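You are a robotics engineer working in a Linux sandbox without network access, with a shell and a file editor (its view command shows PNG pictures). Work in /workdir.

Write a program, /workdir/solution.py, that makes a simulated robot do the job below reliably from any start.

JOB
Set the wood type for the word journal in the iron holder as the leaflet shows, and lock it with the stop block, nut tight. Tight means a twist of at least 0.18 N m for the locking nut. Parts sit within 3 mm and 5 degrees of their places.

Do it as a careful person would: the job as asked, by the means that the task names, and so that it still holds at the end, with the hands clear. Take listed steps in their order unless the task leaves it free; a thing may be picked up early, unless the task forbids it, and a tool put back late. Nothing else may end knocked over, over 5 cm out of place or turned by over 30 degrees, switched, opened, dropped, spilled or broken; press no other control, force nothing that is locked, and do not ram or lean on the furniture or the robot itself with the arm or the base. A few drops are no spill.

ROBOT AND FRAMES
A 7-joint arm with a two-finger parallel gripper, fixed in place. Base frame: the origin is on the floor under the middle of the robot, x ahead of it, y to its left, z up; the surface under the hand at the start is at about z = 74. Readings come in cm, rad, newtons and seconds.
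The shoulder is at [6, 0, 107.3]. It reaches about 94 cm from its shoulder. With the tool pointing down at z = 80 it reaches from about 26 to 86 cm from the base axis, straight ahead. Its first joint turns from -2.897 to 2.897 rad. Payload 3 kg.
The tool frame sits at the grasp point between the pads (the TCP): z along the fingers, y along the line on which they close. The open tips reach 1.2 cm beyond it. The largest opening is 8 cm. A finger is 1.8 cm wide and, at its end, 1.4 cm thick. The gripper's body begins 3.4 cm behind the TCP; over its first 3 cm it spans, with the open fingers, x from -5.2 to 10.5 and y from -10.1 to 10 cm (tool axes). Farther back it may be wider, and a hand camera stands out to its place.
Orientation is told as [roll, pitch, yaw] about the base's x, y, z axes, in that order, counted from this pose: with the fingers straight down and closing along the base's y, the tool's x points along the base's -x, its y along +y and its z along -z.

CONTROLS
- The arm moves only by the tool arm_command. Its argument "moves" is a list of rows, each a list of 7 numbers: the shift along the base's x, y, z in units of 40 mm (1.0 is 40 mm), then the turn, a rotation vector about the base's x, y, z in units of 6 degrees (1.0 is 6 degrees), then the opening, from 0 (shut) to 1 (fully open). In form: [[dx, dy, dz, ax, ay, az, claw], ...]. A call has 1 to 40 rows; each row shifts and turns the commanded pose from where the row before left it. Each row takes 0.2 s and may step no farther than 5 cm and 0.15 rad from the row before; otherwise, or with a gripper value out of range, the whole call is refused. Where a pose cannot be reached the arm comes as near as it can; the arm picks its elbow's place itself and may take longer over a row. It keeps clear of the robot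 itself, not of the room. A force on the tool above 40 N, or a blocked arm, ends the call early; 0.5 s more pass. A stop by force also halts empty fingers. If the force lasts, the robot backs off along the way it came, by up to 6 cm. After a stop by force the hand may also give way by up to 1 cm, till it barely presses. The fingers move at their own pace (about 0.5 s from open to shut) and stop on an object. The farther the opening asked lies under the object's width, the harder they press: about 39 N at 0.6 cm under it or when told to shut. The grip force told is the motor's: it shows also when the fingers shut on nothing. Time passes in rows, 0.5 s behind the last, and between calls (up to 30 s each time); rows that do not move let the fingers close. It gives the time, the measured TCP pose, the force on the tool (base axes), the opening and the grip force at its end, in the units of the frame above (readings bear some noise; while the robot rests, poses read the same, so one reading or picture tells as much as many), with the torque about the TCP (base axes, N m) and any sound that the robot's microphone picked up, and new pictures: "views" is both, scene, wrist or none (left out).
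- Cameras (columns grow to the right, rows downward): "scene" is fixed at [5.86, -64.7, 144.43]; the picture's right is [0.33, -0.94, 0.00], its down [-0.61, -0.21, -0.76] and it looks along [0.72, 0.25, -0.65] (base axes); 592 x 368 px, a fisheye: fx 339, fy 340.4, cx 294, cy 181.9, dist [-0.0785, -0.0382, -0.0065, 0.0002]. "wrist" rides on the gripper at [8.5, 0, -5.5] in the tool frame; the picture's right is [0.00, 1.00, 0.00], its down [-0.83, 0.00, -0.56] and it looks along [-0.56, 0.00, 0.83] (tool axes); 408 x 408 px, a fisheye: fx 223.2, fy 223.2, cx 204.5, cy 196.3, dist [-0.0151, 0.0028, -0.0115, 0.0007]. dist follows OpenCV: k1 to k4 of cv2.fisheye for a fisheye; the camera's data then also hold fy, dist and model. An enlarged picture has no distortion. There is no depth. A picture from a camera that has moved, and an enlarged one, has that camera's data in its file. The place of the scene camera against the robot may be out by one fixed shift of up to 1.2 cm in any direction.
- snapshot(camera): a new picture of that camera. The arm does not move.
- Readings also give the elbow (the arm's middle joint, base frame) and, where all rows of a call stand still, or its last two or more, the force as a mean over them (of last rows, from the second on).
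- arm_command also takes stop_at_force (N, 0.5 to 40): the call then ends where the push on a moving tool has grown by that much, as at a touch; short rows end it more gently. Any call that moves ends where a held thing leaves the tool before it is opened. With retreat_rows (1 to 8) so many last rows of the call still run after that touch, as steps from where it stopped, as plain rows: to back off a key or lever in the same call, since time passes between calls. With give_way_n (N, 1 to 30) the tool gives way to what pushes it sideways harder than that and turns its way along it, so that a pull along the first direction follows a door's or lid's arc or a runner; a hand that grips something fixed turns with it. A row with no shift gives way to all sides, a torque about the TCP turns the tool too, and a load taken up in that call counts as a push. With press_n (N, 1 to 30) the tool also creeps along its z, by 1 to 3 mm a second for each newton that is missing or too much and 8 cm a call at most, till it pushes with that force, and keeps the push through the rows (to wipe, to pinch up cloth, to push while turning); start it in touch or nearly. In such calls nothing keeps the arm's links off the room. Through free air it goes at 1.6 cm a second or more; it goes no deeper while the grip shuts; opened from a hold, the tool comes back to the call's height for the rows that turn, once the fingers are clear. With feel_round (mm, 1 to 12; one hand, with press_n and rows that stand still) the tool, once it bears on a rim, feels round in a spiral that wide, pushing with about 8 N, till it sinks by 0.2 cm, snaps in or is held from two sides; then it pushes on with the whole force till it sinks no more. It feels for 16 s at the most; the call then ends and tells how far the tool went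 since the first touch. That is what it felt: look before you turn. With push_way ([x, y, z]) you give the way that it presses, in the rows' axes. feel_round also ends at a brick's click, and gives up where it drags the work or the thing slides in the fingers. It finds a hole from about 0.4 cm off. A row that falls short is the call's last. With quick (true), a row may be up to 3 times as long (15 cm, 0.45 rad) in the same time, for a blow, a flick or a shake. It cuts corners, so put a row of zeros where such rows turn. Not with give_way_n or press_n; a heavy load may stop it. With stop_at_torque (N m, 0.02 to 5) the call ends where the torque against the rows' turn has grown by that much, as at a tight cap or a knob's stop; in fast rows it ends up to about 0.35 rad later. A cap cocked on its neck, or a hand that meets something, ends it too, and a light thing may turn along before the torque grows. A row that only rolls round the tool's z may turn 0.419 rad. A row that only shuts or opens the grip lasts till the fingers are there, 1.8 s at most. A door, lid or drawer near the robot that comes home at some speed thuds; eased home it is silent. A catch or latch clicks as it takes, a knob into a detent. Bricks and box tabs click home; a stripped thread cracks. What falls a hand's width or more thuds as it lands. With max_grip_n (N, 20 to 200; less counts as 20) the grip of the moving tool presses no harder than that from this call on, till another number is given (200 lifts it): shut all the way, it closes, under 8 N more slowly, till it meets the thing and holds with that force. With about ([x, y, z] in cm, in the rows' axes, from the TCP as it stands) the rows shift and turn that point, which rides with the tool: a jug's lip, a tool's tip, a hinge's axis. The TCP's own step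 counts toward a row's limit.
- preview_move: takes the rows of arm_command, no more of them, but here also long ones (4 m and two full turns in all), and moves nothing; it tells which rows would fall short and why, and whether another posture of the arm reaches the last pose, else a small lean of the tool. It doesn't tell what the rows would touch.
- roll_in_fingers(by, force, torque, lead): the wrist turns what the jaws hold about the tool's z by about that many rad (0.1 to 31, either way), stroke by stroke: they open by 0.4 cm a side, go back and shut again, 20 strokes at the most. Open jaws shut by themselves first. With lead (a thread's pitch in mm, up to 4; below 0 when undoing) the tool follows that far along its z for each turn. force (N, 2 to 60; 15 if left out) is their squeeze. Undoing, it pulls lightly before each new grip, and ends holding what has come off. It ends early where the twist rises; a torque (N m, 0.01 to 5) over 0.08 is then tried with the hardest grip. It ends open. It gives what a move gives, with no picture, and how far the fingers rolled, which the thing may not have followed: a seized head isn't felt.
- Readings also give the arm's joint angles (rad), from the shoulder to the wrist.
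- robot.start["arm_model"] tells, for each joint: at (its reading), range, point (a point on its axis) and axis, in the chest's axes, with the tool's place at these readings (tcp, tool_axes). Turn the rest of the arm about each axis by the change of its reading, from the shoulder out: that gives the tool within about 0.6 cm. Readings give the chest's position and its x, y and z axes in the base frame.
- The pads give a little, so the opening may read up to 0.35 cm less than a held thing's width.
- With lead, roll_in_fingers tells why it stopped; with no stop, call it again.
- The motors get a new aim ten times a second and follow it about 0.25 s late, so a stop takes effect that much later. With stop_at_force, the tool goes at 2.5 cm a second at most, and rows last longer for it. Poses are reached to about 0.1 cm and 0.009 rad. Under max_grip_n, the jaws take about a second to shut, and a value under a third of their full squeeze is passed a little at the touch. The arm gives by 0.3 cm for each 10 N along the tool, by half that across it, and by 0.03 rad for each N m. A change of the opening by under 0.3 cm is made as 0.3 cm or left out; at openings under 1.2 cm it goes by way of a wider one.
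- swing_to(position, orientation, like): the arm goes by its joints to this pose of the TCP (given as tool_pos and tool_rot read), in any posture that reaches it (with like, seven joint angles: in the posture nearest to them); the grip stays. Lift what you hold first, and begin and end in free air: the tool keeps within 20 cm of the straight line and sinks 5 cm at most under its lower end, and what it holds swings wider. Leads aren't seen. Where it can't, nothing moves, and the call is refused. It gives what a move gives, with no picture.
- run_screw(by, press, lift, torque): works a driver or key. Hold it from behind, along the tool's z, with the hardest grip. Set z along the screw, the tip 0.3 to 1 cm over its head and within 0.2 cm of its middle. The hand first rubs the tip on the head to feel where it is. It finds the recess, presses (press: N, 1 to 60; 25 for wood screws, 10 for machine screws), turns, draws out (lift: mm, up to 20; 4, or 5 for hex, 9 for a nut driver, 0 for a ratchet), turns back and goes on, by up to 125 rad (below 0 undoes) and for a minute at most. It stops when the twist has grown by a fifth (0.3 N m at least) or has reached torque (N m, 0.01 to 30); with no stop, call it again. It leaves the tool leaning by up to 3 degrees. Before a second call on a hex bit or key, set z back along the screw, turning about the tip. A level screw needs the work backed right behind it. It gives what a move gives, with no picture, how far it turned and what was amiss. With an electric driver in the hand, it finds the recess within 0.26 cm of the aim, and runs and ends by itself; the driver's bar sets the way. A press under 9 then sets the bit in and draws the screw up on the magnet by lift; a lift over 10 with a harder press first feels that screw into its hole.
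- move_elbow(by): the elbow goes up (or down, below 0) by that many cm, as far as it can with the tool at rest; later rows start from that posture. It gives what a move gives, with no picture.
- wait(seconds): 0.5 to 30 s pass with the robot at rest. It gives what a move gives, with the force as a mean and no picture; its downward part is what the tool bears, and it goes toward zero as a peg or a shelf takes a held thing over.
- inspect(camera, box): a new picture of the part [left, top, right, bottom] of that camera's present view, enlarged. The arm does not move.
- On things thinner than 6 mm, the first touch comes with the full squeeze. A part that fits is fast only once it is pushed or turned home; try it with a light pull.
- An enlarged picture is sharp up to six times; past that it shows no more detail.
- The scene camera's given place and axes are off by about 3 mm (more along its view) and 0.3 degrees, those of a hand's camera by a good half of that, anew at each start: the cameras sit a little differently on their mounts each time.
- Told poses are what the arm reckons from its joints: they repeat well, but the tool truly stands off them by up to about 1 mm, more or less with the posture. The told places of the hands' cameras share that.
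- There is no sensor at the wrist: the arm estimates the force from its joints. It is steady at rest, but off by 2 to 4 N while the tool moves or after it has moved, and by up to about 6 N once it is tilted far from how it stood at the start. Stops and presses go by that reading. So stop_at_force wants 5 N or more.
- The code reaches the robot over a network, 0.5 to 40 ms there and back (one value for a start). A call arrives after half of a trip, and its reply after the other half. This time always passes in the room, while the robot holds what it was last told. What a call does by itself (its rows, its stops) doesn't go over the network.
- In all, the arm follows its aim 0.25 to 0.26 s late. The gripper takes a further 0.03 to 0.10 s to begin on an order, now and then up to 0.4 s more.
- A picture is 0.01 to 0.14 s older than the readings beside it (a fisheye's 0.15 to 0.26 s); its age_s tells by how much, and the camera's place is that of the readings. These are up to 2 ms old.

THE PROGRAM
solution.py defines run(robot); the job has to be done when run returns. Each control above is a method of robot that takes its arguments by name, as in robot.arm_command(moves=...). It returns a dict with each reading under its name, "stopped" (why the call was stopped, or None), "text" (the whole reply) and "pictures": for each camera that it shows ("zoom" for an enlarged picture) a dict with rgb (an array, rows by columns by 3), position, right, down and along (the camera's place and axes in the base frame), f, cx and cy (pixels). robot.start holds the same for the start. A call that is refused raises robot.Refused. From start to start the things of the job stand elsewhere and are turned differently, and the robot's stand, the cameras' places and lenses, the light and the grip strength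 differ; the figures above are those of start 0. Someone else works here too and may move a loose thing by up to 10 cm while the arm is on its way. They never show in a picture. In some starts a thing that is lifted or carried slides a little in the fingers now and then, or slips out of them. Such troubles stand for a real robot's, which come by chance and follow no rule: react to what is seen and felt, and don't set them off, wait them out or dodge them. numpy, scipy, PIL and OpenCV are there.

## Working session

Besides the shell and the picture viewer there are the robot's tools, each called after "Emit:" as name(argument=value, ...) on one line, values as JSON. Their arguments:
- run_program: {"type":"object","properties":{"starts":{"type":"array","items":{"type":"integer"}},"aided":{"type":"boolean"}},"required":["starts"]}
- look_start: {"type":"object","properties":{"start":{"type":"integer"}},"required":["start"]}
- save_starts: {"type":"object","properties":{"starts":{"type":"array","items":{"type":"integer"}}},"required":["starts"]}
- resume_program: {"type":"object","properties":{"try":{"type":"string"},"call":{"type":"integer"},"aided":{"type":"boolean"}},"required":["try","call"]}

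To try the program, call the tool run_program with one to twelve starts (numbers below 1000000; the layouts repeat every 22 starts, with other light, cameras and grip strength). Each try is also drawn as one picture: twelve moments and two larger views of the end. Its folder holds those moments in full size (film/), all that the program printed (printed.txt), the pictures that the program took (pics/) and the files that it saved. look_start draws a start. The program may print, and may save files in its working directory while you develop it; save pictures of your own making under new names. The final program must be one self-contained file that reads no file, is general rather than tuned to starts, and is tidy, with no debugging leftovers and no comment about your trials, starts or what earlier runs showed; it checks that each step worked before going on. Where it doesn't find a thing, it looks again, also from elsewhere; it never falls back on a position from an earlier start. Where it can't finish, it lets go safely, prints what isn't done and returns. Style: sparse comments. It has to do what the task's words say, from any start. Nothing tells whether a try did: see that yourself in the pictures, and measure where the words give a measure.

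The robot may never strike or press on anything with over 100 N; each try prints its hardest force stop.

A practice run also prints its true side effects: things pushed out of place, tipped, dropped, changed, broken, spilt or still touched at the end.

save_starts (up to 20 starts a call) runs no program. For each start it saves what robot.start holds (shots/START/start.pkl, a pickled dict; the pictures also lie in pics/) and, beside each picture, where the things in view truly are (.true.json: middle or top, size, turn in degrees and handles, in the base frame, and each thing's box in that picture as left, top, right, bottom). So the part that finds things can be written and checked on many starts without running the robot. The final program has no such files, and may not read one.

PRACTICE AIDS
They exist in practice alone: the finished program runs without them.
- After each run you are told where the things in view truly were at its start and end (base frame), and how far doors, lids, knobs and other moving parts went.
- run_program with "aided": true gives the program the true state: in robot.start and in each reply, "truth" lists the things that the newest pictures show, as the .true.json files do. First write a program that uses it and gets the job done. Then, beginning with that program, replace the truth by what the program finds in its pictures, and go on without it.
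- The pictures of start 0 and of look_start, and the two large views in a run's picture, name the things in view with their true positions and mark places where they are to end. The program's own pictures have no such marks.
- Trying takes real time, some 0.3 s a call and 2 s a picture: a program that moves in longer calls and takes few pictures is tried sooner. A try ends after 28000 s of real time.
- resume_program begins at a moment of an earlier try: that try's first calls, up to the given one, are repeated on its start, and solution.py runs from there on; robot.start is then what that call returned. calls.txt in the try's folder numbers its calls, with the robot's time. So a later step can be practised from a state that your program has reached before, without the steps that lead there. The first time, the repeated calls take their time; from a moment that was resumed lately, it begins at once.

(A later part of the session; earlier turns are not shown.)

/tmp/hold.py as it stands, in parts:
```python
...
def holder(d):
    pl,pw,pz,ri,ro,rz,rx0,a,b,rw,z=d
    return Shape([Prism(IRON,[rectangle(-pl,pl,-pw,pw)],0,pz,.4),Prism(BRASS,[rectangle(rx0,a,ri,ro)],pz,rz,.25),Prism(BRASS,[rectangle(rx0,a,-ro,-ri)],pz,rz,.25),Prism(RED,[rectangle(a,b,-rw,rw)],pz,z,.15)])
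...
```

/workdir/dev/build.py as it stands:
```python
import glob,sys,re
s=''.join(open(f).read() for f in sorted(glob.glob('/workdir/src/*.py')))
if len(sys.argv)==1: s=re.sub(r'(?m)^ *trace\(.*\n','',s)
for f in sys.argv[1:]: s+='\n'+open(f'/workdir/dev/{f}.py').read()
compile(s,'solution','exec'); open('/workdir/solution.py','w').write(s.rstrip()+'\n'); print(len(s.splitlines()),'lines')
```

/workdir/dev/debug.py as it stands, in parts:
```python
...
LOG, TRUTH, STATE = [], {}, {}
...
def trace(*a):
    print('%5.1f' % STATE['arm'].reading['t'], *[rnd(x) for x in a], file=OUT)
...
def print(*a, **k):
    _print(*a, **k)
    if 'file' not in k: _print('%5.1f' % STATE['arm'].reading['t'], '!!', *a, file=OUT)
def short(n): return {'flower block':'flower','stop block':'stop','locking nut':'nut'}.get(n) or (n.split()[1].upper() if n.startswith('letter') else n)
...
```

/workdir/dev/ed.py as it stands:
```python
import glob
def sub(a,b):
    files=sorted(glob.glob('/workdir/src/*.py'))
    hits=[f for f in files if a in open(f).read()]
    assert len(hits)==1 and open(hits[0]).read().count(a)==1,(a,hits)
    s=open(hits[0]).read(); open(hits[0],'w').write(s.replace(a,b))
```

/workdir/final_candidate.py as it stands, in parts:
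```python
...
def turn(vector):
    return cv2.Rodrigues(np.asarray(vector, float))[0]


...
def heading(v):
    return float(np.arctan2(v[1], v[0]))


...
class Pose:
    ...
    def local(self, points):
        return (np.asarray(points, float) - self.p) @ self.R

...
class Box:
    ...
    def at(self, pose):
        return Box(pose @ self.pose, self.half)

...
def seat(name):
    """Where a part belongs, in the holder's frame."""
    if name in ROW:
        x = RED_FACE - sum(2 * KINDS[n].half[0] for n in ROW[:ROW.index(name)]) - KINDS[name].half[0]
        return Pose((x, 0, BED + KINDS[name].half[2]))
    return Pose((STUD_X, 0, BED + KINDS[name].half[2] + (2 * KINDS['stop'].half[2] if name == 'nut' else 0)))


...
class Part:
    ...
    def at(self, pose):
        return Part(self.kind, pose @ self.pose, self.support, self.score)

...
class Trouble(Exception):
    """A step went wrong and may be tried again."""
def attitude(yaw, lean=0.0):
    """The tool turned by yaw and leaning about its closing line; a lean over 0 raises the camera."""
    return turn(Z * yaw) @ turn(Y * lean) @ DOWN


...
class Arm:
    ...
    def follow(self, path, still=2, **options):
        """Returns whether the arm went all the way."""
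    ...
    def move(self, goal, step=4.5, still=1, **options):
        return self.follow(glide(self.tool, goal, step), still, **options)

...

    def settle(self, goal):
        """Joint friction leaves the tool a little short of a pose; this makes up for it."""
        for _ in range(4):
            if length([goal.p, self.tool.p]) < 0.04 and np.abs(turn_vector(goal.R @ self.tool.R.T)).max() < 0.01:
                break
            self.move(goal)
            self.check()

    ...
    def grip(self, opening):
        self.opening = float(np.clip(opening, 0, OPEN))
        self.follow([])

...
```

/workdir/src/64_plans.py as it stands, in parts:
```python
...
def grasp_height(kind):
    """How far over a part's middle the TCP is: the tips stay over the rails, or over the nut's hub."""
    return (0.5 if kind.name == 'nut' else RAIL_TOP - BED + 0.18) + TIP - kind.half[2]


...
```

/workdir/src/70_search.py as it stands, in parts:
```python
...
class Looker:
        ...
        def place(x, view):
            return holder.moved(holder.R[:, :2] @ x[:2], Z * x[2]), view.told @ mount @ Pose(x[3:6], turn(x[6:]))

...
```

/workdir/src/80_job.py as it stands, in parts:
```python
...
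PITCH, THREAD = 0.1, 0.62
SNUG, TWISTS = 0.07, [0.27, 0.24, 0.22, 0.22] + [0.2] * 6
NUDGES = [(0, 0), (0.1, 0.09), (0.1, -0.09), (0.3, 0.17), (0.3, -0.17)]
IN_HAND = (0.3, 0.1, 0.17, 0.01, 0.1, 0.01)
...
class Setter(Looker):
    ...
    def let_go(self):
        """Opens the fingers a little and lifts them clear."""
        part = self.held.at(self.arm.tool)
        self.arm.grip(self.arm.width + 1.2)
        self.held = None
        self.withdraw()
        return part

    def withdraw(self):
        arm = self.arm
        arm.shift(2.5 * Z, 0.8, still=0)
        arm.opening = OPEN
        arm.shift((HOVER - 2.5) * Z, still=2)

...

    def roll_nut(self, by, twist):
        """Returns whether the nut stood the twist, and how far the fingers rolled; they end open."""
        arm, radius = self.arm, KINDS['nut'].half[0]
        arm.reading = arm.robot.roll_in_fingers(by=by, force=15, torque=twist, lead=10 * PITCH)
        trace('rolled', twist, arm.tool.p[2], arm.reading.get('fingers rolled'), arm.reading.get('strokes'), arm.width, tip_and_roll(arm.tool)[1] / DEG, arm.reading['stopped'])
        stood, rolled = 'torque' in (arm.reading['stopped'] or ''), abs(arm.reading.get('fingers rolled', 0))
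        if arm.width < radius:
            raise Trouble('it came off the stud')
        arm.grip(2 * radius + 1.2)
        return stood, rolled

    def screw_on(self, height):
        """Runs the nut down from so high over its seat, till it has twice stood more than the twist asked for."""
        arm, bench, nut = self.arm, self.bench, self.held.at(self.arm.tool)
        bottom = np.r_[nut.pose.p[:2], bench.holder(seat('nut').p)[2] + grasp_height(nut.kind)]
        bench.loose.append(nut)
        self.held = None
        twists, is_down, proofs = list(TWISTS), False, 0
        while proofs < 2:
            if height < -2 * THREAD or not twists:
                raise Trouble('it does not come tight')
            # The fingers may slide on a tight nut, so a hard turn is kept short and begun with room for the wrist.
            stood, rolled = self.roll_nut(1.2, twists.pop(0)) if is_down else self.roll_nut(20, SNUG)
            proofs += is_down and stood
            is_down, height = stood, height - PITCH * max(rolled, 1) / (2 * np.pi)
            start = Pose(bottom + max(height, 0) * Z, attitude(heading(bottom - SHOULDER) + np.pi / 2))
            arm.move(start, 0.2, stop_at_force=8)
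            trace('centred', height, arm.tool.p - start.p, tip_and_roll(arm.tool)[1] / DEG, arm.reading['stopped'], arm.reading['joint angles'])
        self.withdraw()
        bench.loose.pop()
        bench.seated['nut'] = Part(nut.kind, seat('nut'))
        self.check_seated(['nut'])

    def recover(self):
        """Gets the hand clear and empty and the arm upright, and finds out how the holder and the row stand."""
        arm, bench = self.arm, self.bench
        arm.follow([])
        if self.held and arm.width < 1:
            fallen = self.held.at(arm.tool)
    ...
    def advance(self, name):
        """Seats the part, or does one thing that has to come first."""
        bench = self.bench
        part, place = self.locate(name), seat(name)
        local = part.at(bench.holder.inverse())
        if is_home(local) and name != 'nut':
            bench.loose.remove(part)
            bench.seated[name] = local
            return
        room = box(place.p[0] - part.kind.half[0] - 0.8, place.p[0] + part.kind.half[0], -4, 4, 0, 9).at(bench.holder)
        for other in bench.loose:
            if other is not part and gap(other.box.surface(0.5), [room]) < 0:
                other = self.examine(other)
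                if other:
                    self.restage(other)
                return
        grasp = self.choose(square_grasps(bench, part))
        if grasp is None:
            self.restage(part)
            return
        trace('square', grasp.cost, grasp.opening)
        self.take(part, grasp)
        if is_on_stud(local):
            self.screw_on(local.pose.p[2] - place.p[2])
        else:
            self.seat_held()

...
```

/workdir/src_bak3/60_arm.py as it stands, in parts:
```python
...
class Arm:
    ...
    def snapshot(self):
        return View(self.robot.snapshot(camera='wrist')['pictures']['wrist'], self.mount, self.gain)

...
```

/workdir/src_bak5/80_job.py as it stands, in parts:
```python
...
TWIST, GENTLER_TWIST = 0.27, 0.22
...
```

Emit:
run_program(starts=[5020,2202,5001,5003,5014,5019])

```text
start 5020: the program ran to its end; ended at 1016 s after 460 calls; force stops 0; side effects: none; picture: runs/040_start5020/film.png
truly, at the start (base frame, cm): letter j block middle [80.7, -0.8, 75.2], turned -94.0 degrees; letter o block middle [57.5, 61.1, 76.1], turned 54.0 degrees; letter u block middle [65.8, -9.5, 75.2], turned -18.0 degrees; letter r block middle [71.9, 60.1, 76.1], turned -103.0 degrees; letter n block middle [74.8, 10.5, 76.1], turned -173.0 degrees; letter a block middle [54.9, 55.4, 76.1], turned -166.0 degrees; letter l block middle [79.5, 26.9, 75.2], turned -175.0 degrees; flower block middle [56.9, -3.4, 76.1], turned -148.0 degrees; stop block middle [70.2, 39.5, 75.9], turned 98.0 degrees; locking nut middle [75.8, 21.8, 75.6], turned -90.0 degrees; brown muslin middle [56.0, -23.3, 76.6], its own corners [[53.9, -23.8, 74.1], [57.5, -31.0, 74.8], [53.3, -17.5, 79.5], [59.1, -11.4, 74.1]], 13%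 lying open; letter e block middle [63.5, 8.5, 76.1], turned -90.0 degrees
truly, at the end (base frame, cm): letter j block middle [62.5, 18.1, 77.3], turned -90.0 degrees; letter o block middle [62.5, 20.1, 77.3], turned 90.0 degrees; letter u block middle [62.5, 22.5, 77.3], turned -90.0 degrees; letter r block middle [62.5, 24.8, 77.3], turned -90.0 degrees; letter n block middle [62.5, 27.2, 77.3], turned -90.0 degrees; letter a block middle [62.5, 29.8, 77.3], turned -90.0 degrees; letter l block middle [62.6, 32.1, 77.3], turned -90.0 degrees; flower block middle [62.6, 34.4, 77.3], turned -90.0 degrees; stop block middle [62.6, 37.8, 77.1], turned 90.0 degrees; locking nut middle [62.6, 37.8, 78.8], turned -47.0 degrees; iron type holder middle [62.5, 28.5, 77.0], turned -90.0 degrees; letter t block middle [63.5, 48.5, 76.1], turned -90.0 degrees; blue project board middle [64.5, 28.5, 74.4], turned -90.0 degrees; type leaflet middle [91.5, 28.5, 87.3], turned -90.0 degrees; letter e block middle [63.5, 8.5, 76.1], turned -90.0 degrees
While setting the nut: injected fault 2.
The type is set and locked.

start 2202: the program ran to its end; ended at 999 s after 495 calls; force stops 0; side effects: none; picture: runs/040_start2202/film.png
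truly, at the start (base frame, cm): letter j block middle [66.1, -22.8, 76.1], turned -172.0 degrees; letter o block middle [65.3, 28.0, 76.1], turned -54.0 degrees; letter u block middle [68.6, -28.1, 76.1], turned 94.0 degrees; letter r block middle [81.4, 30.7, 75.2], turned 73.0 degrees; letter n block middle [74.1, -5.1, 76.1], turned 69.0 degrees; letter a block middle [64.7, 34.4, 76.1], turned -98.0 degrees; letter l block middle [70.8, 14.6, 76.1], turned -58.0 degrees; flower block middle [58.3, -28.8, 76.1], turned -2.0 degrees; stop block middle [77.9, 7.6, 75.5], turned 93.0 degrees; locking nut middle [75.3, 1.4, 75.6], turned -91.0 degrees; letter e block middle [63.5, -16.5, 76.1], turned -90.0 degrees; iron type holder middle [62.5, 3.5, 77.0], turned -90.0 degrees; blue project board middle [64.5, 3.5, 74.4], turned -90.0 degrees
truly, at the end (base frame, cm): letter j block middle [62.4, -6.8, 77.3], turned -89.0 degrees; letter o block middle [62.4, -4.9, 77.3], turned -89.0 degrees; letter u block middle [62.4, -2.5, 77.3], turned -89.0 degrees; letter r block middle [62.4, -0.2, 77.3], turned -89.0 degrees; letter n block middle [62.3, 2.2, 77.3], turned -89.0 degrees; letter a block middle [62.3, 4.8, 77.3], turned -90.0 degrees; letter l block middle [62.3, 7.1, 77.3], turned -89.0 degrees; flower block middle [62.2, 9.5, 77.3], turned 90.0 degrees; stop block middle [62.2, 12.8, 77.1], turned 91.0 degrees; locking nut middle [62.3, 12.8, 78.8], turned 24.0 degrees; iron type holder middle [62.3, 3.5, 77.0], turned -90.0 degrees; letter t block middle [63.5, 23.5, 76.1], turned -90.0 degrees; blue project board middle [64.5, 3.5, 74.4], turned -90.0 degrees; type leaflet middle [90.9, 1.6, 87.3], turned -90.0 degrees; letter e block middle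 [63.5, -16.5, 76.1], turned -90.0 degrees
While setting the nut: stopped in row 11: the held thing left the tool; the commanded pose is now the measured one.
While setting the nut: the fingers met something on their way down.
While setting the nut: injected fault 4.
The type is set and locked.

start 5001: the program ran to its end; ended at 747 s after 394 calls; force stops 0; side effects: none; picture: runs/040_start5001/film.png
truly, at the start (base frame, cm): letter j block middle [72.3, 26.2, 76.1], turned 58.0 degrees; letter o block middle [26.0, 64.6, 76.1], turned 116.0 degrees; letter u block middle [85.3, 31.4, 75.2], turned -87.0 degrees; letter r block middle [33.9, 71.9, 76.1], turned -102.0 degrees; letter n block middle [62.4, 44.6, 76.1], turned 97.0 degrees; letter a block middle [30.4, 55.9, 76.1], turned -70.0 degrees; letter l block middle [45.6, 63.3, 76.1], turned 114.0 degrees; flower block middle [65.3, 17.9, 76.1], turned 86.0 degrees; stop block middle [69.0, 46.9, 75.8], turned 109.0 degrees; locking nut middle [51.8, 57.8, 75.6], turned -61.0 degrees; letter e block middle [63.6, 33.2, 76.1], turned -45.0 degrees; iron type holder middle [48.8, 46.7, 77.0], turned -45.0 degrees
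truly, at the end (base frame, cm): letter j block middle [56.1, 39.3, 77.3], turned -45.0 degrees; letter o block middle [54.8, 40.7, 77.3], turned 135.0 degrees; letter u block middle [53.0, 42.3, 77.3], turned -45.0 degrees; letter r block middle [51.3, 44.0, 77.3], turned -45.0 degrees; letter n block middle [49.7, 45.6, 77.3], turned -45.0 degrees; letter a block middle [47.8, 47.5, 77.3], turned -45.0 degrees; letter l block middle [46.2, 49.1, 77.3], turned -45.0 degrees; flower block middle [44.6, 50.8, 77.3], turned 135.0 degrees; stop block middle [42.2, 53.1, 77.1], turned -45.0 degrees; locking nut middle [42.1, 53.1, 78.8], turned -46.0 degrees; iron type holder middle [48.8, 46.6, 77.0], turned -45.0 degrees; letter t block middle [35.4, 61.5, 76.1], turned -45.0 degrees; blue project board middle [50.2, 48.1, 74.4], turned -45.0 degrees; type leaflet middle [70.4, 65.1, 87.3], turned -43.0 degrees; letter e block middle [63.7, 33.2, 76.1], turned -45.0 degrees
While setting the nut: injected fault 3.
The type is set and locked.

start 5003: the program ran to its end; ended at 770 s after 474 calls; force stops 0; side effects: none; picture: runs/040_start5003/film.png
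truly, at the start (base frame, cm): letter j block middle [67.9, -34.6, 76.1], turned -173.0 degrees; letter o block middle [60.2, 25.5, 76.1], turned 47.0 degrees; letter u block middle [62.4, -46.3, 75.2], turned 21.0 degrees; letter r block middle [72.5, 27.1, 75.9], turned 23.0 degrees; letter n block middle [74.6, -28.0, 76.1], turned 151.0 degrees; letter a block middle [65.6, 30.5, 75.2], turned 83.0 degrees; letter l block middle [69.4, 4.5, 76.1], turned 125.0 degrees; flower block middle [58.9, -35.4, 76.1], turned -40.0 degrees; stop block middle [69.9, -8.7, 75.9], turned -48.0 degrees
truly, at the end (base frame, cm): letter j block middle [62.5, -16.8, 77.3], turned -90.0 degrees; letter o block middle [62.6, -14.9, 77.3], turned 90.0 degrees; letter u block middle [62.5, -12.5, 77.3], turned -90.0 degrees; letter r block middle [62.5, -10.1, 77.3], turned -90.0 degrees; letter n block middle [62.5, -7.7, 77.3], turned -90.0 degrees; letter a block middle [62.5, -5.1, 77.3], turned -90.0 degrees; letter l block middle [62.5, -2.9, 77.3], turned -90.0 degrees; flower block middle [62.5, -0.5, 77.3], turned 90.0 degrees; stop block middle [62.4, 2.8, 77.1], turned 90.0 degrees; locking nut middle [62.5, 2.8, 78.8], turned -140.0 degrees; iron type holder middle [62.5, -6.5, 77.0], turned -90.0 degrees; letter t block middle [63.5, 13.5, 76.1], turned -90.0 degrees; blue project board middle [64.5, -6.5, 74.4], turned -90.0 degrees; type leaflet middle [90.5, -8.7, 87.3], turned -92.0 degrees; letter e block middle [63.5, -26.5, 76.1], turned -90.0 degrees
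While setting the A block: stopped in row 9: the held thing left the tool; the commanded pose is now the measured one.
While setting the stop block: the fingers did not get it.
While setting the nut: injected fault 4.
The type is set and locked.

start 5014: the program ran to its end; ended at 1003 s after 479 calls; force stops 0; side effects: none; picture: runs/040_start5014/film.png
truly, at the start (base frame, cm): letter j block middle [74.7, -19.2, 76.1], turned -151.0 degrees; letter o block middle [68.3, 49.5, 75.2], turned 160.0 degrees; letter u block middle [82.7, -16.5, 75.7], turned -152.0 degrees; letter r block middle [79.2, 48.4, 75.1], turned -118.0 degrees; letter n block middle [80.5, -8.8, 76.1], turned 19.0 degrees; letter a block middle [60.2, 44.5, 76.1], turned -60.0 degrees; letter l block middle [74.3, 13.3, 76.1], turned 46.0 degrees; flower block middle [55.7, -11.6, 75.7], turned -63.0 degrees; stop block middle [79.4, 23.7, 75.9], turned 93.0 degrees; locking nut middle [71.7, 29.0, 75.6], turned 100.0 degrees; letter e block middle [68.5, -6.5, 76.1], turned -90.0 degrees; iron type holder middle [67.5, 13.5, 77.0], turned -90.0 degrees; blue project board middle [69.5, 13.5, 74.4], turned -90.0 degrees
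truly, at the end (base frame, cm): letter j block middle [67.4, 3.2, 77.3], turned -89.0 degrees; letter o block middle [67.4, 5.1, 77.3], turned 91.0 degrees; letter u block middle [67.3, 7.5, 77.3], turned -89.0 degrees; letter r block middle [67.3, 9.9, 77.3], turned -89.0 degrees; letter n block middle [67.3, 12.3, 77.3], turned -89.0 degrees; letter a block middle [67.3, 14.9, 77.3], turned -89.0 degrees; letter l block middle [67.3, 17.1, 77.3], turned -89.0 degrees; flower block middle [67.2, 19.5, 77.3], turned -89.0 degrees; stop block middle [67.2, 22.8, 77.1], turned 91.0 degrees; locking nut middle [67.2, 22.8, 78.8], turned 77.0 degrees; iron type holder middle [67.3, 13.5, 77.0], turned -89.0 degrees; letter t block middle [68.5, 33.5, 76.1], turned -90.0 degrees; blue project board middle [69.5, 13.5, 74.4], turned -90.0 degrees; type leaflet middle [95.1, 11.1, 87.3], turned -91.0 degrees; letter e block middle [68.5, -6.5, 76.1], turned -90.0 degrees
While setting the nut: injected fault 4.
The type is set and locked.

start 5019: the program ran to its end; ended at 797 s after 452 calls; force stops 0; side effects: none; picture: runs/040_start5019/film.png
truly, at the start (base frame, cm): letter j block middle [68.2, 43.6, 76.1], turned -72.0 degrees; letter u block middle [70.3, 26.5, 75.2], turned -52.0 degrees; letter r block middle [24.8, 82.2, 76.1], turned -51.0 degrees; letter n block middle [67.5, 50.3, 75.2], turned -122.0 degrees; letter a block middle [22.1, 62.9, 76.1], turned -60.0 degrees; letter l block middle [37.3, 69.1, 76.1], turned -93.0 degrees; flower block middle [60.1, 24.1, 75.8], turned 70.0 degrees; stop block middle [41.8, 76.0, 75.0], turned -48.0 degrees; locking nut middle [49.9, 63.8, 75.6], turned -78.0 degrees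; letter e block middle [56.6, 40.3, 76.1], turned -45.0 degrees; brown muslin middle [73.8, 12.5, 76.6], its own corners [[72.6, 10.7, 74.1], [80.3, 8.1, 74.8], [67.7, 14.7, 79.5], [67.6, 23.2, 74.1]], 13% lying open
truly, at the end (base frame, cm): letter j block middle [49.0, 46.4, 77.3], turned -45.0 degrees; letter o block middle [47.7, 47.8, 77.3], turned -45.0 degrees; letter u block middle [46.0, 49.5, 77.3], turned -45.0 degrees; letter r block middle [44.3, 51.1, 77.3], turned -45.0 degrees; letter n block middle [42.6, 52.8, 77.3], turned -45.0 degrees; letter a block middle [40.7, 54.6, 77.3], turned -45.0 degrees; letter l block middle [39.1, 56.2, 77.3], turned -45.0 degrees; flower block middle [37.5, 57.9, 77.3], turned 135.0 degrees; stop block middle [35.1, 60.2, 77.1], turned 135.0 degrees; locking nut middle [35.1, 60.2, 78.8], turned -39.0 degrees; iron type holder middle [41.7, 53.7, 77.0], turned -45.0 degrees; letter t block middle [28.3, 68.6, 76.1], turned -45.0 degrees; blue project board middle [43.2, 55.2, 74.4], turned -45.0 degrees; type leaflet middle [62.2, 74.2, 87.3], turned -45.0 degrees
While setting the nut: injected fault 3.
While setting the nut: the nut is on the stud, so nothing may be lifted.
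While setting the nut: the nut is on the stud, so nothing may be lifted.
The type is set and locked.
```

```bash
cd /workdir; for d in $(ls -d runs/040_*); do echo == $d; grep -m1 gripped $d/trace.txt; sed -n '/rolled/,$p' $d/trace.txt | grep "rolled\|!!\|seated nut\|examined\|gripped" | cut -c1-90; done; grep centred runs/040_start5020/trace.txt | cut -c1-150
```

```text
== runs/040_start2202
 69.9 gripped 3.31 26.7 3.38 [0.01,-0.02,0.11] [0.4,0.9,0.4]
571.1 rolled 0.07 80.35 8.9 9 3.93 108.91 None
638.5 rolled 0.07 80.18 7.14 12 3.75 41.96 None
714.4 rolled 0.07 79.97 9.23 11 3.77 101.88 None
780.7 rolled 0.07 79.96 9.29 10 3.91 41.95 None
781.6 !! While setting the nut: injected fault 4.
796.6 examined nut 0.81 0.82 8.21 [62.38,12.78,78.68]
806.2 gripped 2.51 26.1 2.56 [0.03,0.0,-0.01] [2.9,0.1,-0.2]
831.6 rolled 0.07 79.75 3.19 5 3.89 -64.34 the twist at the wrist rose to the torque asked
853.8 rolled 0.27 79.7 1.2 2 3.91 51.35 None
868.4 rolled 0.07 79.79 0.04 2 3.89 83.12 the twist at the wrist rose to the torque asked 
884.9 rolled 0.24 79.79 1.2 3 3.84 13.94 None
900.4 rolled 0.07 79.75 0.02 2 3.86 81.03 the twist at the wrist rose to the torque asked 
917.2 rolled 0.22 79.73 1.2 3 3.91 20.4 None
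932.8 rolled 0.07 79.87 0.19 2 3.86 79.85 the twist at the wrist rose to the torque asked 
950.6 rolled 0.22 79.78 1.2 3 3.91 17.62 None
965.6 rolled 0.07 79.83 0.05 2 3.89 88.4 the twist at the wrist rose to the torque asked f
979.1 rolled 0.2 79.83 0.19 2 3.86 77.1 the twist at the wrist rose to the torque asked fo
992.5 rolled 0.2 79.79 0.21 2 3.91 75.99 the twist at the wrist rose to the torque asked f
997.2 seated nut 0.87 [0.01,-0.26,-0.0] [0.0,-0.0,-0.57]
998.7 !! The type is set and locked.
== runs/040_start5001
 74.6 gripped 3.32 35.9 3.38 [-0.02,0.1,-0.03] [-0.1,0.4,0.0]
527.6 rolled 0.07 80.16 13.09 10 3.72 -130.95 None
597.7 rolled 0.07 80.05 13.27 9 4.01 -129.79 None
667.1 rolled 0.07 80.04 11.17 10 3.98 -130.24 None
668.0 !! While setting the nut: injected fault 3.
686.2 examined nut 0.81 0.83 4.04 [42.23,53.09,78.67]
694.9 gripped 2.48 36.1 2.56 [-0.02,-0.01,-0.02] [-1.6,-2.1,0.8]
706.5 rolled 0.07 79.71 0.31 2 3.98 48.05 the twist at the wrist rose to the torque asked 
721.9 rolled 0.27 79.77 0.38 2 3.88 57.28 the twist at the wrist rose to the torque asked 
740.0 rolled 0.24 79.8 0.99 2 3.88 53.78 the twist at the wrist rose to the torque asked f
745.2 seated nut 0.85 [0.09,-0.05,-0.0] [0.0,-0.0,0.16]
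746.8 !! The type is set and locked.
== runs/040_start5003
 60.7 gripped 3.31 22.1 3.38 [-0.01,-0.03,0.04] [-0.3,1.5,0.4]
576.4 rolled 0.07 80.32 16.41 10 3.74 -133.65 None
647.6 rolled 0.07 80.08 19.72 7 3.74 219.15 None
673.8 rolled 0.07 80.05 1.43 3 3.94 -69.4 the twist at the wrist rose to the torque asked 
691.8 rolled 0.27 79.7 0.38 2 3.78 64.64 the twist at the wrist rose to the torque asked f
692.7 !! While setting the nut: injected fault 4.
712.2 examined nut 0.83 0.87 2.03 [62.54,2.84,78.73]
721.0 gripped 2.46 21.5 2.56 [-0.09,0.04,0.02] [-0.4,1.1,0.7]
731.6 rolled 0.07 79.75 0.02 2 3.86 64.42 the twist at the wrist rose to the torque asked 
746.1 rolled 0.27 79.77 0.38 2 3.98 61.54 the twist at the wrist rose to the torque asked 
763.0 rolled 0.24 79.79 0.99 2 3.98 59.14 the twist at the wrist rose to the torque asked 
768.0 seated nut 0.88 [0.0,-0.08,-0.0] [0.0,-0.0,-0.08]
769.6 !! The type is set and locked.
== runs/040_start5014
 75.3 gripped 3.33 31.7 3.38 [-0.01,0.04,-0.01] [1.2,0.0,1.7]
635.1 rolled 0.07 80.23 6.21 11 3.88 79.44 None
703.4 rolled 0.07 80.22 8.24 10 3.91 101.18 None
768.0 rolled 0.07 79.98 16.42 8 4.03 -130.3 None
839.7 rolled 0.07 79.94 7.4 9 3.9 68.3 the twist at the wrist rose to the torque asked for
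840.6 !! While setting the nut: injected fault 4.
857.6 examined nut 0.79 0.79 2.81 [67.34,22.78,78.7]
866.5 gripped 2.36 31.4 2.56 [-0.05,-0.02,0.02] [1.2,0.0,0.3]
877.0 rolled 0.07 79.75 0.04 2 3.76 49.5 the twist at the wrist rose to the torque asked f
888.2 rolled 0.27 79.76 1.2 2 3.84 21.17 None
903.5 rolled 0.07 79.85 0.02 2 3.88 83.05 the twist at the wrist rose to the torque asked 
920.8 rolled 0.24 79.81 1.2 3 3.84 13.22 None
936.6 rolled 0.07 79.78 0.02 2 3.88 80.24 the twist at the wrist rose to the torque asked 
953.5 rolled 0.22 79.79 1.2 3 3.91 19.65 None
969.1 rolled 0.07 79.8 0.19 2 3.88 79.05 the twist at the wrist rose to the torque asked f
982.6 rolled 0.22 79.78 0.21 2 3.91 74.76 the twist at the wrist rose to the torque asked 
996.6 rolled 0.2 79.79 0.19 2 3.91 75.02 the twist at the wrist rose to the torque asked f
1001.2 seated nut 0.86 [-0.04,-0.3,-0.0] [0.0,-0.0,0.28]
1002.8 !! The type is set and locked.
== runs/040_start5019
 79.6 gripped 3.3 40.9 3.38 [-0.01,0.06,0.05] [-0.7,0.3,1.9]
551.8 rolled 0.07 80.15 10.75 10 3.76 -5.8 None
619.2 rolled 0.07 80.26 13.25 7 3.76 52.2 None
684.5 rolled 0.07 79.84 13.27 10 3.76 -130.25 None
685.4 !! While setting the nut: injected fault 3.
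704.9 examined nut 0.81 0.82 9.49 [35.16,60.33,78.58]
704.9 !! While setting the nut: the nut is on the stud, so nothing may be lifted.
719.7 examined nut 0.82 0.83 9.6 [35.14,60.32,78.64]
719.7 !! While setting the nut: the nut is on the stud, so nothing may be lifted.
734.5 examined nut 0.79 0.79 8.69 [35.09,60.29,78.69]
744.5 gripped 2.51 40.6 2.56 [0.03,0.05,-0.02] [-2.4,-0.8,0.7]
756.2 rolled 0.07 79.68 0.04 2 3.94 57.36 the twist at the wrist rose to the torque asked 
771.6 rolled 0.27 79.82 0.37 2 3.96 57.02 the twist at the wrist rose to the torque asked 
790.0 rolled 0.24 79.82 0.99 2 3.87 51.97 the twist at the wrist rose to the torque asked 
795.6 seated nut 0.79 [0.02,-0.14,0.0] [-0.0,0.0,-0.61]
797.3 !! The type is set and locked.
== runs/040_start5020
 94.5 gripped 3.31 30.6 3.38 [0.02,0.03,-0.04] [0.5,1.1,-0.1]
593.6 rolled 0.07 80.24 16.74 9 3.77 -2.35 None
674.4 rolled 0.07 79.93 8.83 12 3.77 125.47 None
675.3 !! While setting the nut: injected fault 2.
695.8 examined nut 0.77 0.71 0.0 [62.55,37.83,78.86]
703.1 gripped 2.52 31.2 2.56 [0.05,-0.0,-0.02] [1.9,3.0,-0.7]
765.6 rolled 0.07 79.84 8.38 9 3.94 118.99 None
804.4 rolled 0.07 79.79 3.72 7 3.86 -119.87 the twist at the wrist rose to the torque aske
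828.2 rolled 0.27 79.79 1.2 2 3.92 49.77 None
842.8 rolled 0.07 79.86 0.02 2 3.86 82.51 the twist at the wrist rose to the torque asked 
859.7 rolled 0.24 79.79 1.2 3 3.8 21.87 None
875.5 rolled 0.07 79.77 0.02 2 3.86 80.7 the twist at the wrist rose to the torque asked f
893.6 rolled 0.22 79.8 1.2 3 3.92 19.18 None
909.6 rolled 0.07 79.83 0.19 2 3.86 79.5 the twist at the wrist rose to the torque asked f
927.4 rolled 0.22 79.82 1.2 3 3.92 18.76 None
943.2 rolled 0.07 79.82 0.19 2 3.86 77.9 the twist at the wrist rose to the torque asked f
960.3 rolled 0.2 79.77 1.2 3 3.92 18.2 None
975.9 rolled 0.07 79.78 0.16 2 3.97 76.99 the twist at the wrist rose to the torque asked 
992.9 rolled 0.2 79.77 0.93 2 3.92 27.76 the twist at the wrist rose to the torque asked f
1009.7 rolled 0.2 79.75 0.21 2 3.92 73.0 the twist at the wrist rose to the torque asked f
1014.4 seated nut 0.85 [0.03,0.08,-0.0] [-0.0,-0.0,0.3]
1016.1 !! The type is set and locked.
598.3 centred 0.35 [-0.05,0.03,-0.1] 90.09 None [0.2,0.83,0.44,1.64,-0.48,0.78,-1.3]
768.3 centred -0.13 [0.03,0.0,0.04] 89.78 None [0.25,0.82,0.39,1.64,-0.41,0.76,-1.33]
812.9 centred -0.19 [0.06,-0.07,0.02] 89.79 None [0.22,0.83,0.43,1.64,-0.46,0.77,-1.3]
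831.3 centred -0.21 [-0.04,0.06,0.04] 90.0 None [0.22,0.83,0.42,1.64,-0.46,0.77,-1.3]
844.9 centred -0.22 [-0.01,0.01,0.03] 89.53 None [0.22,0.83,0.43,1.64,-0.45,0.77,-1.3]
863.6 centred -0.24 [-0.05,0.05,-0.03] 89.77 None [0.22,0.83,0.42,1.64,-0.46,0.77,-1.3]
877.5 centred -0.26 [-0.01,-0.04,0.02] 89.68 None [0.22,0.83,0.42,1.64,-0.46,0.77,-1.3]
897.7 centred -0.28 [-0.02,0.01,0.02] 90.15 None [0.22,0.83,0.43,1.64,-0.46,0.77,-1.31]
911.7 centred -0.29 [-0.02,0.01,0.04] 89.98 None [0.22,0.83,0.43,1.64,-0.45,0.77,-1.31]
931.5 centred -0.31 [0.07,-0.03,0.03] 90.28 None [0.22,0.83,0.42,1.64,-0.45,0.77,-1.31]
945.2 centred -0.33 [0.01,0.0,-0.02] 90.12 None [0.22,0.83,0.42,1.64,-0.45,0.77,-1.31]
964.4 centred -0.35 [0.01,-0.06,-0.01] 90.39 None [0.22,0.83,0.42,1.65,-0.46,0.76,-1.31]
978.2 centred -0.36 [0.03,-0.08,0.01] 90.18 None [0.22,0.83,0.42,1.64,-0.46,0.76,-1.31]
997.3 centred -0.38 [-0.01,0.02,-0.17] 89.81 None [0.22,0.84,0.42,1.64,-0.45,0.77,-1.31]
1012.0 centred -0.39 [-0.01,0.01,-0.0] 89.7 None [0.22,0.83,0.42,1.64,-0.45,0.77,-1.31]
```

```bash
cd /workdir; for s in 5019 5003 2202; do grep -A3 roll_in runs/040_start$s/calls.txt | tail -4 | tr '\n' '|'; echo; done; cat > solution.py <<'E'
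import numpy as np
def run(robot):
    S = {'r': robot.start}
    def nut():
        t = robot.snapshot(camera='wrist').get('truth') or []
        t = t['things'] if isinstance(t, dict) else t
        return next((int(x['yaw']) for x in t if 'nut' in x['name']), None)
    home, yaw0 = np.array(robot.start['tool_pos']), robot.start['tool_rot'][2]
    def centre(extra):
        r = S['r']; d = (yaw0 + extra - r['tool_rot'][2] + np.pi) % (2*np.pi) - np.pi; n = int(abs(d)/0.12)+1
        s = (home - r['tool_pos'])/4/n
        S['r'] = robot.arm_command(moves=[[*map(float, s), 0, 0, float(np.degrees(d)/6/n), 0.48]]*n + [[0]*6+[0.48]])
    def roll(by, torque):
        S['r'] = r = robot.roll_in_fingers(by=by, force=15, torque=torque, lead=1.0)
        return '%s:%s%s' % (torque, nut(), '' if r['stopped'] else 'S')
    print('end of run', nut())
    for extra in (0, -0.5, 0.5, -1.0, 0.2, -0.8):
        centre(extra)
        S['r'] = robot.arm_command(moves=[[0]*7]*5 + [[0,0,0,0,0,1,0]]*12 + [[0,0,0,0,0,0,0.48]]*4)
        out = [nut(), roll(2, 0.09), roll(2, 0.2)]
        centre(extra); out.append(roll(0.7, 0.27))
        centre(extra); out.append(roll(0.7, 0.27))
        print(extra, out)
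    centre(0)
    for i in range(3):
        S['r'] = robot.arm_command(moves=[[0]*7]*5 + [[0,0,0,0,0,-0.34,0]]*5 + [[0,0,0,0,0,0,0.48]]*4)
        print('plain 10 deg', nut(), end='; ')
E
```

```text
446 790.0 s roll_in_fingers|447 791.0 s arm_command|448 793.1 s arm_command|449 794.5 s arm_command|
468 763.0 s roll_in_fingers|469 763.9 s arm_command|470 765.6 s arm_command|471 766.9 s arm_command|
489 992.5 s roll_in_fingers|490 993.4 s arm_command|491 994.8 s arm_command|492 996.1 s arm_command|
```

Emit:
resume_program(try="040_start5019", call=448, aided=true)

```text
start 5019: the program ran to its end; ended at 1181 s after 86 calls; force stops 0; side effects: none; picture: runs/041_start5019/film.png
truly, at the start (base frame, cm): letter j block middle [68.2, 43.6, 76.1], turned -72.0 degrees; letter u block middle [70.3, 26.5, 75.2], turned -52.0 degrees; letter r block middle [24.8, 82.2, 76.1], turned -51.0 degrees; letter n block middle [67.5, 50.3, 75.2], turned -122.0 degrees; letter a block middle [22.1, 62.9, 76.1], turned -60.0 degrees; letter l block middle [37.3, 69.1, 76.1], turned -93.0 degrees; flower block middle [60.1, 24.1, 75.8], turned 70.0 degrees; stop block middle [41.8, 76.0, 75.0], turned -48.0 degrees; locking nut middle [49.9, 63.8, 75.6], turned -78.0 degrees; letter e block middle [56.6, 40.3, 76.1], turned -45.0 degrees; brown muslin middle [73.8, 12.5, 76.6], its own corners [[72.6, 10.7, 74.1], [80.3, 8.1, 74.8], [67.7, 14.7, 79.5], [67.6, 23.2, 74.1]], 13% lying open
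truly, at the end (base frame, cm): letter r block middle [44.4, 51.1, 77.3], turned -45.0 degrees; letter n block middle [42.6, 52.8, 77.3], turned -45.0 degrees; letter a block middle [40.8, 54.6, 77.3], turned -45.0 degrees; letter l block middle [39.2, 56.2, 77.3], turned -45.0 degrees; flower block middle [37.5, 57.9, 77.3], turned 135.0 degrees; stop block middle [35.2, 60.2, 77.1], turned 135.0 degrees; locking nut middle [35.1, 60.2, 78.8], turned -47.0 degrees; iron type holder middle [41.7, 53.7, 77.0], turned -45.0 degrees; blue project board middle [43.2, 55.2, 74.4], turned -45.0 degrees; letter t block middle [28.3, 68.6, 76.1], turned -45.0 degrees; type leaflet middle [62.2, 74.2, 87.3], turned -45.0 degrees
end of run -39
0 [23, '0.09:-25', '0.2:-38', '0.27:-38S', '0.27:-39']
-0.5 [30, '0.09:-27', '0.2:-34', '0.27:-38', '0.27:-40']
0.5 [30, '0.09:-22', '0.2:-37', '0.27:-41', '0.27:-42']
-1.0 [9, '0.09:-22', '0.2:-32', '0.27:-38', '0.27:-40S']
0.2 [32, '0.09:-27', '0.2:-38', '0.27:-40', '0.27:-41']
-0.8 [22, '0.09:-27', '0.2:-34', '0.27:-38S', '0.27:-38S']
plain 10 deg -47; plain 10 deg -47; plain 10 deg -47;
```

Emit:
resume_program(try="040_start2202", call=491, aided=true)

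```text
start 2202: the program ran to its end; ended at 1361 s after 86 calls; force stops 0; side effects: none; picture: runs/042_start2202/film.png
truly, at the start (base frame, cm): letter j block middle [66.1, -22.8, 76.1], turned -172.0 degrees; letter o block middle [65.3, 28.0, 76.1], turned -54.0 degrees; letter u block middle [68.6, -28.1, 76.1], turned 94.0 degrees; letter r block middle [81.4, 30.7, 75.2], turned 73.0 degrees; letter n block middle [74.1, -5.1, 76.1], turned 69.0 degrees; letter a block middle [64.7, 34.4, 76.1], turned -98.0 degrees; letter l block middle [70.8, 14.6, 76.1], turned -58.0 degrees; flower block middle [58.3, -28.8, 76.1], turned -2.0 degrees; stop block middle [77.9, 7.6, 75.5], turned 93.0 degrees; locking nut middle [75.3, 1.4, 75.6], turned -91.0 degrees; letter e block middle [63.5, -16.5, 76.1], turned -90.0 degrees; iron type holder middle [62.5, 3.5, 77.0], turned -90.0 degrees; blue project board middle [64.5, 3.5, 74.4], turned -90.0 degrees
truly, at the end (base frame, cm): letter j block middle [62.4, -6.8, 77.3], turned -90.0 degrees; letter o block middle [62.4, -4.9, 77.3], turned -90.0 degrees; letter u block middle [62.4, -2.5, 77.3], turned -90.0 degrees; letter r block middle [62.4, -0.1, 77.3], turned -90.0 degrees; letter n block middle [62.3, 2.2, 77.3], turned -90.0 degrees; letter a block middle [62.3, 4.8, 77.3], turned -90.0 degrees; letter l block middle [62.3, 7.1, 77.3], turned -90.0 degrees; flower block middle [62.3, 9.5, 77.3], turned 90.0 degrees; stop block middle [62.3, 12.8, 77.1], turned 90.0 degrees; locking nut middle [62.3, 12.8, 78.8], turned 20.0 degrees; iron type holder middle [62.4, 3.5, 77.0], turned -90.0 degrees; blue project board middle [64.5, 3.5, 74.4], turned -90.0 degrees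; letter t block middle [63.5, 23.5, 76.1], turned -90.0 degrees; letter e block middle [63.5, -16.5, 76.1], turned -90.0 degrees; type leaflet middle [90.9, 1.6, 87.3], turned -90.0 degrees; yellow t-shirt middle [59.3, 54.9, 77.2], its own corners (two of the hem, then the upper outer ends) [[51.4, 54.5, 74.1], [58.6, 55.3, 74.1], [64.2, 45.1, 74.1], [53.8, 62.6, 74.1]], the middle of its top edge [67.7, 52.7, 74.5], 20% lying open
end of run 24
0 [59, '0.09:46', '0.2:34', '0.27:28', '0.27:27S']
-0.5 [76, '0.09:44', '0.2:33', '0.27:27', '0.27:27S']
0.5 [89, '0.09:39', '0.2:29S', '0.27:29S', '0.27:28S']
-1.0 [93, '0.09:45', '0.2:33', '0.27:32S', '0.27:31S']
0.2 [102, '0.09:42', '0.2:31', '0.27:27S', '0.27:26S']
-0.8 [98, '0.09:38', '0.2:32', '0.27:28', '0.27:27S']
plain 10 deg 26; plain 10 deg 20; plain 10 deg 20;
```

Emit:
resume_program(try="040_start5003", call=470, aided=true)

```text
start 5003: the program ran to its end; ended at 1110 s after 86 calls; force stops 0; side effects: none; picture: runs/043_start5003/film.png
truly, at the start (base frame, cm): letter j block middle [67.9, -34.6, 76.1], turned -173.0 degrees; letter o block middle [60.2, 25.5, 76.1], turned 47.0 degrees; letter u block middle [62.4, -46.3, 75.2], turned 21.0 degrees; letter r block middle [72.5, 27.1, 75.9], turned 23.0 degrees; letter n block middle [74.6, -28.0, 76.1], turned 151.0 degrees; letter a block middle [65.6, 30.5, 75.2], turned 83.0 degrees; letter l block middle [69.4, 4.5, 76.1], turned 125.0 degrees; flower block middle [58.9, -35.4, 76.1], turned -40.0 degrees; stop block middle [69.9, -8.7, 75.9], turned -48.0 degrees
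truly, at the end (base frame, cm): letter j block middle [62.6, -16.6, 77.3], turned -90.0 degrees; letter o block middle [62.6, -14.7, 77.3], turned 90.0 degrees; letter u block middle [62.6, -12.3, 77.3], turned -90.0 degrees; letter r block middle [62.6, -10.0, 77.3], turned -90.0 degrees; letter n block middle [62.6, -7.6, 77.3], turned -90.0 degrees; letter a block middle [62.6, -5.0, 77.3], turned -90.0 degrees; letter l block middle [62.6, -2.7, 77.3], turned -90.0 degrees; flower block middle [62.6, -0.3, 77.3], turned 90.0 degrees; stop block middle [62.5, 3.0, 77.1], turned 90.0 degrees; locking nut middle [62.5, 3.0, 78.8], turned -138.0 degrees; iron type holder middle [62.6, -6.3, 77.0], turned -90.0 degrees; blue project board middle [64.6, -6.5, 74.4], turned -90.0 degrees; letter t block middle [63.6, 13.5, 76.1], turned -90.0 degrees; type leaflet middle [90.5, -8.7, 87.3], turned -92.0 degrees; letter e block middle [63.6, -26.5, 76.1], turned -90.0 degrees; yellow t-shirt middle [59.3, 44.9, 77.2], its own corners (two of the hem, then the upper outer ends) [[51.4, 44.5, 74.1], [58.6, 45.3, 74.1], [64.2, 35.1, 74.1], [53.8, 52.6, 74.1]], the middle of its top edge [67.7, 42.7, 74.5], 20% lying open
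end of run -140
0 [-87, '0.09:-119', '0.2:-129', '0.27:-134', '0.27:-137']
-0.5 [-69, '0.09:-125', '0.2:-131', '0.27:-133S', '0.27:-134S']
0.5 [-62, '0.09:-117', '0.2:-128', '0.27:-135', '0.27:-137']
-1.0 [-97, '0.09:-118', '0.2:-128', '0.27:-132', '0.27:-136']
0.2 [-71, '0.09:-121', '0.2:-133', '0.27:-135', '0.27:-136S']
-0.8 [-85, '0.09:-117', '0.2:-127', '0.27:-134', '0.27:-138']
plain 10 deg -138; plain 10 deg -138; plain 10 deg -138;
```

```bash
cd /workdir; python3 - <<'E'
import sys; sys.path.insert(0,'dev')
from ed import sub
sub("SNUG, TWISTS = 0.07, [0.27, 0.24, 0.22, 0.22] + [0.2] * 6\n", "TWIST, LEAST_TWIST = 0.27, 0.2\n")
s=open('src/80_job.py').read()
a=s.index("    def roll_nut(self"); b=s.index("        self.withdraw()\n        bench.loose.pop()")
s=s[:a]+'''    def screw_on(self, height):
        """Runs the nut down from so high over its seat, till it has twice stood more than the twist asked for."""
        arm, bench, nut = self.arm, self.bench, self.held.at(self.arm.tool)
        bottom = np.r_[nut.pose.p[:2], bench.holder(seat('nut').p)[2] + grasp_height(nut.kind)]
        lead, radius = PITCH / (2 * np.pi), nut.kind.half[0]
        bench.loose.append(nut)
        self.held = None

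        def stands(twist, by, squeeze):
            nonlocal height
            reading = arm.reading = arm.robot.roll_in_fingers(by=by, force=squeeze, torque=twist, lead=10 * PITCH)
            trace('rolled', twist, by, arm.tool.p[2], reading.get('fingers rolled'), reading.get('strokes'), arm.width, reading['joint angles'][6], reading['stopped'])
            if arm.width < radius:
                raise Trouble('it came off the stud')
            height -= lead * max(abs(reading.get('fingers rolled', 0)), 1)
            arm.grip(2 * radius + 1.2)
            arm.wind_back()
            arm.move(Pose(bottom + max(height, 0) * Z, attitude(heading(-arm.tool.R[:, 0]))), 0.2, stop_at_force=8)
            trace('centred', height, arm.tool.p - bottom, arm.reading['stopped'], arm.reading['joint angles'])
            return 'torque' in (reading['stopped'] or '')

        # The fingers may slide on a tight nut, so the turns near the end are kept short.
        while not (stands(LEAST_TWIST, min(max(height / lead, 2.5), 20), 15)
                   and (stands(TWIST, 0.6, 60) or stands(LEAST_TWIST, 0.6, 60))):
            if height < -THREAD:
                raise Trouble('it does not come tight')
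'''+s[b:]
open('src/80_job.py','w').write(s)
sub("""    def settle(self, goal):""",'''    def wind_back(self):
        """Turns the tool about its own axis till the last joint has room to turn clockwise."""
        tool, angle = self.tool, self.reading['joint angles'][6] + 1.0
        steps = np.linspace(0, angle, int(abs(angle) / 0.12) + 2)[1:]
        self.follow([Pose(tool.p, tool.R @ turn(-Z * step)) for step in steps], still=1)

    def settle(self, goal):''')
sub("self.screw_on(local.pose.p[2] - place.p[2])","self.screw_on(float(local.pose.p[2] - place.p[2]))")
E
cat > dev/inject.py <<'E'
_wb = Arm.wind_back
def wind_back(self):
    STATE['n'] = STATE.get('n', 0) + 1
    STATE.setdefault('at', 1 + int(abs(self.tool.p[1]) * 1000) % 6)
    if STATE['n'] == STATE['at']: raise Trouble('injected fault %d' % STATE['at'])
    _wb(self)
Arm.wind_back = wind_back
E
python3 dev/build.py debug inject
```

```text
1856 lines
```

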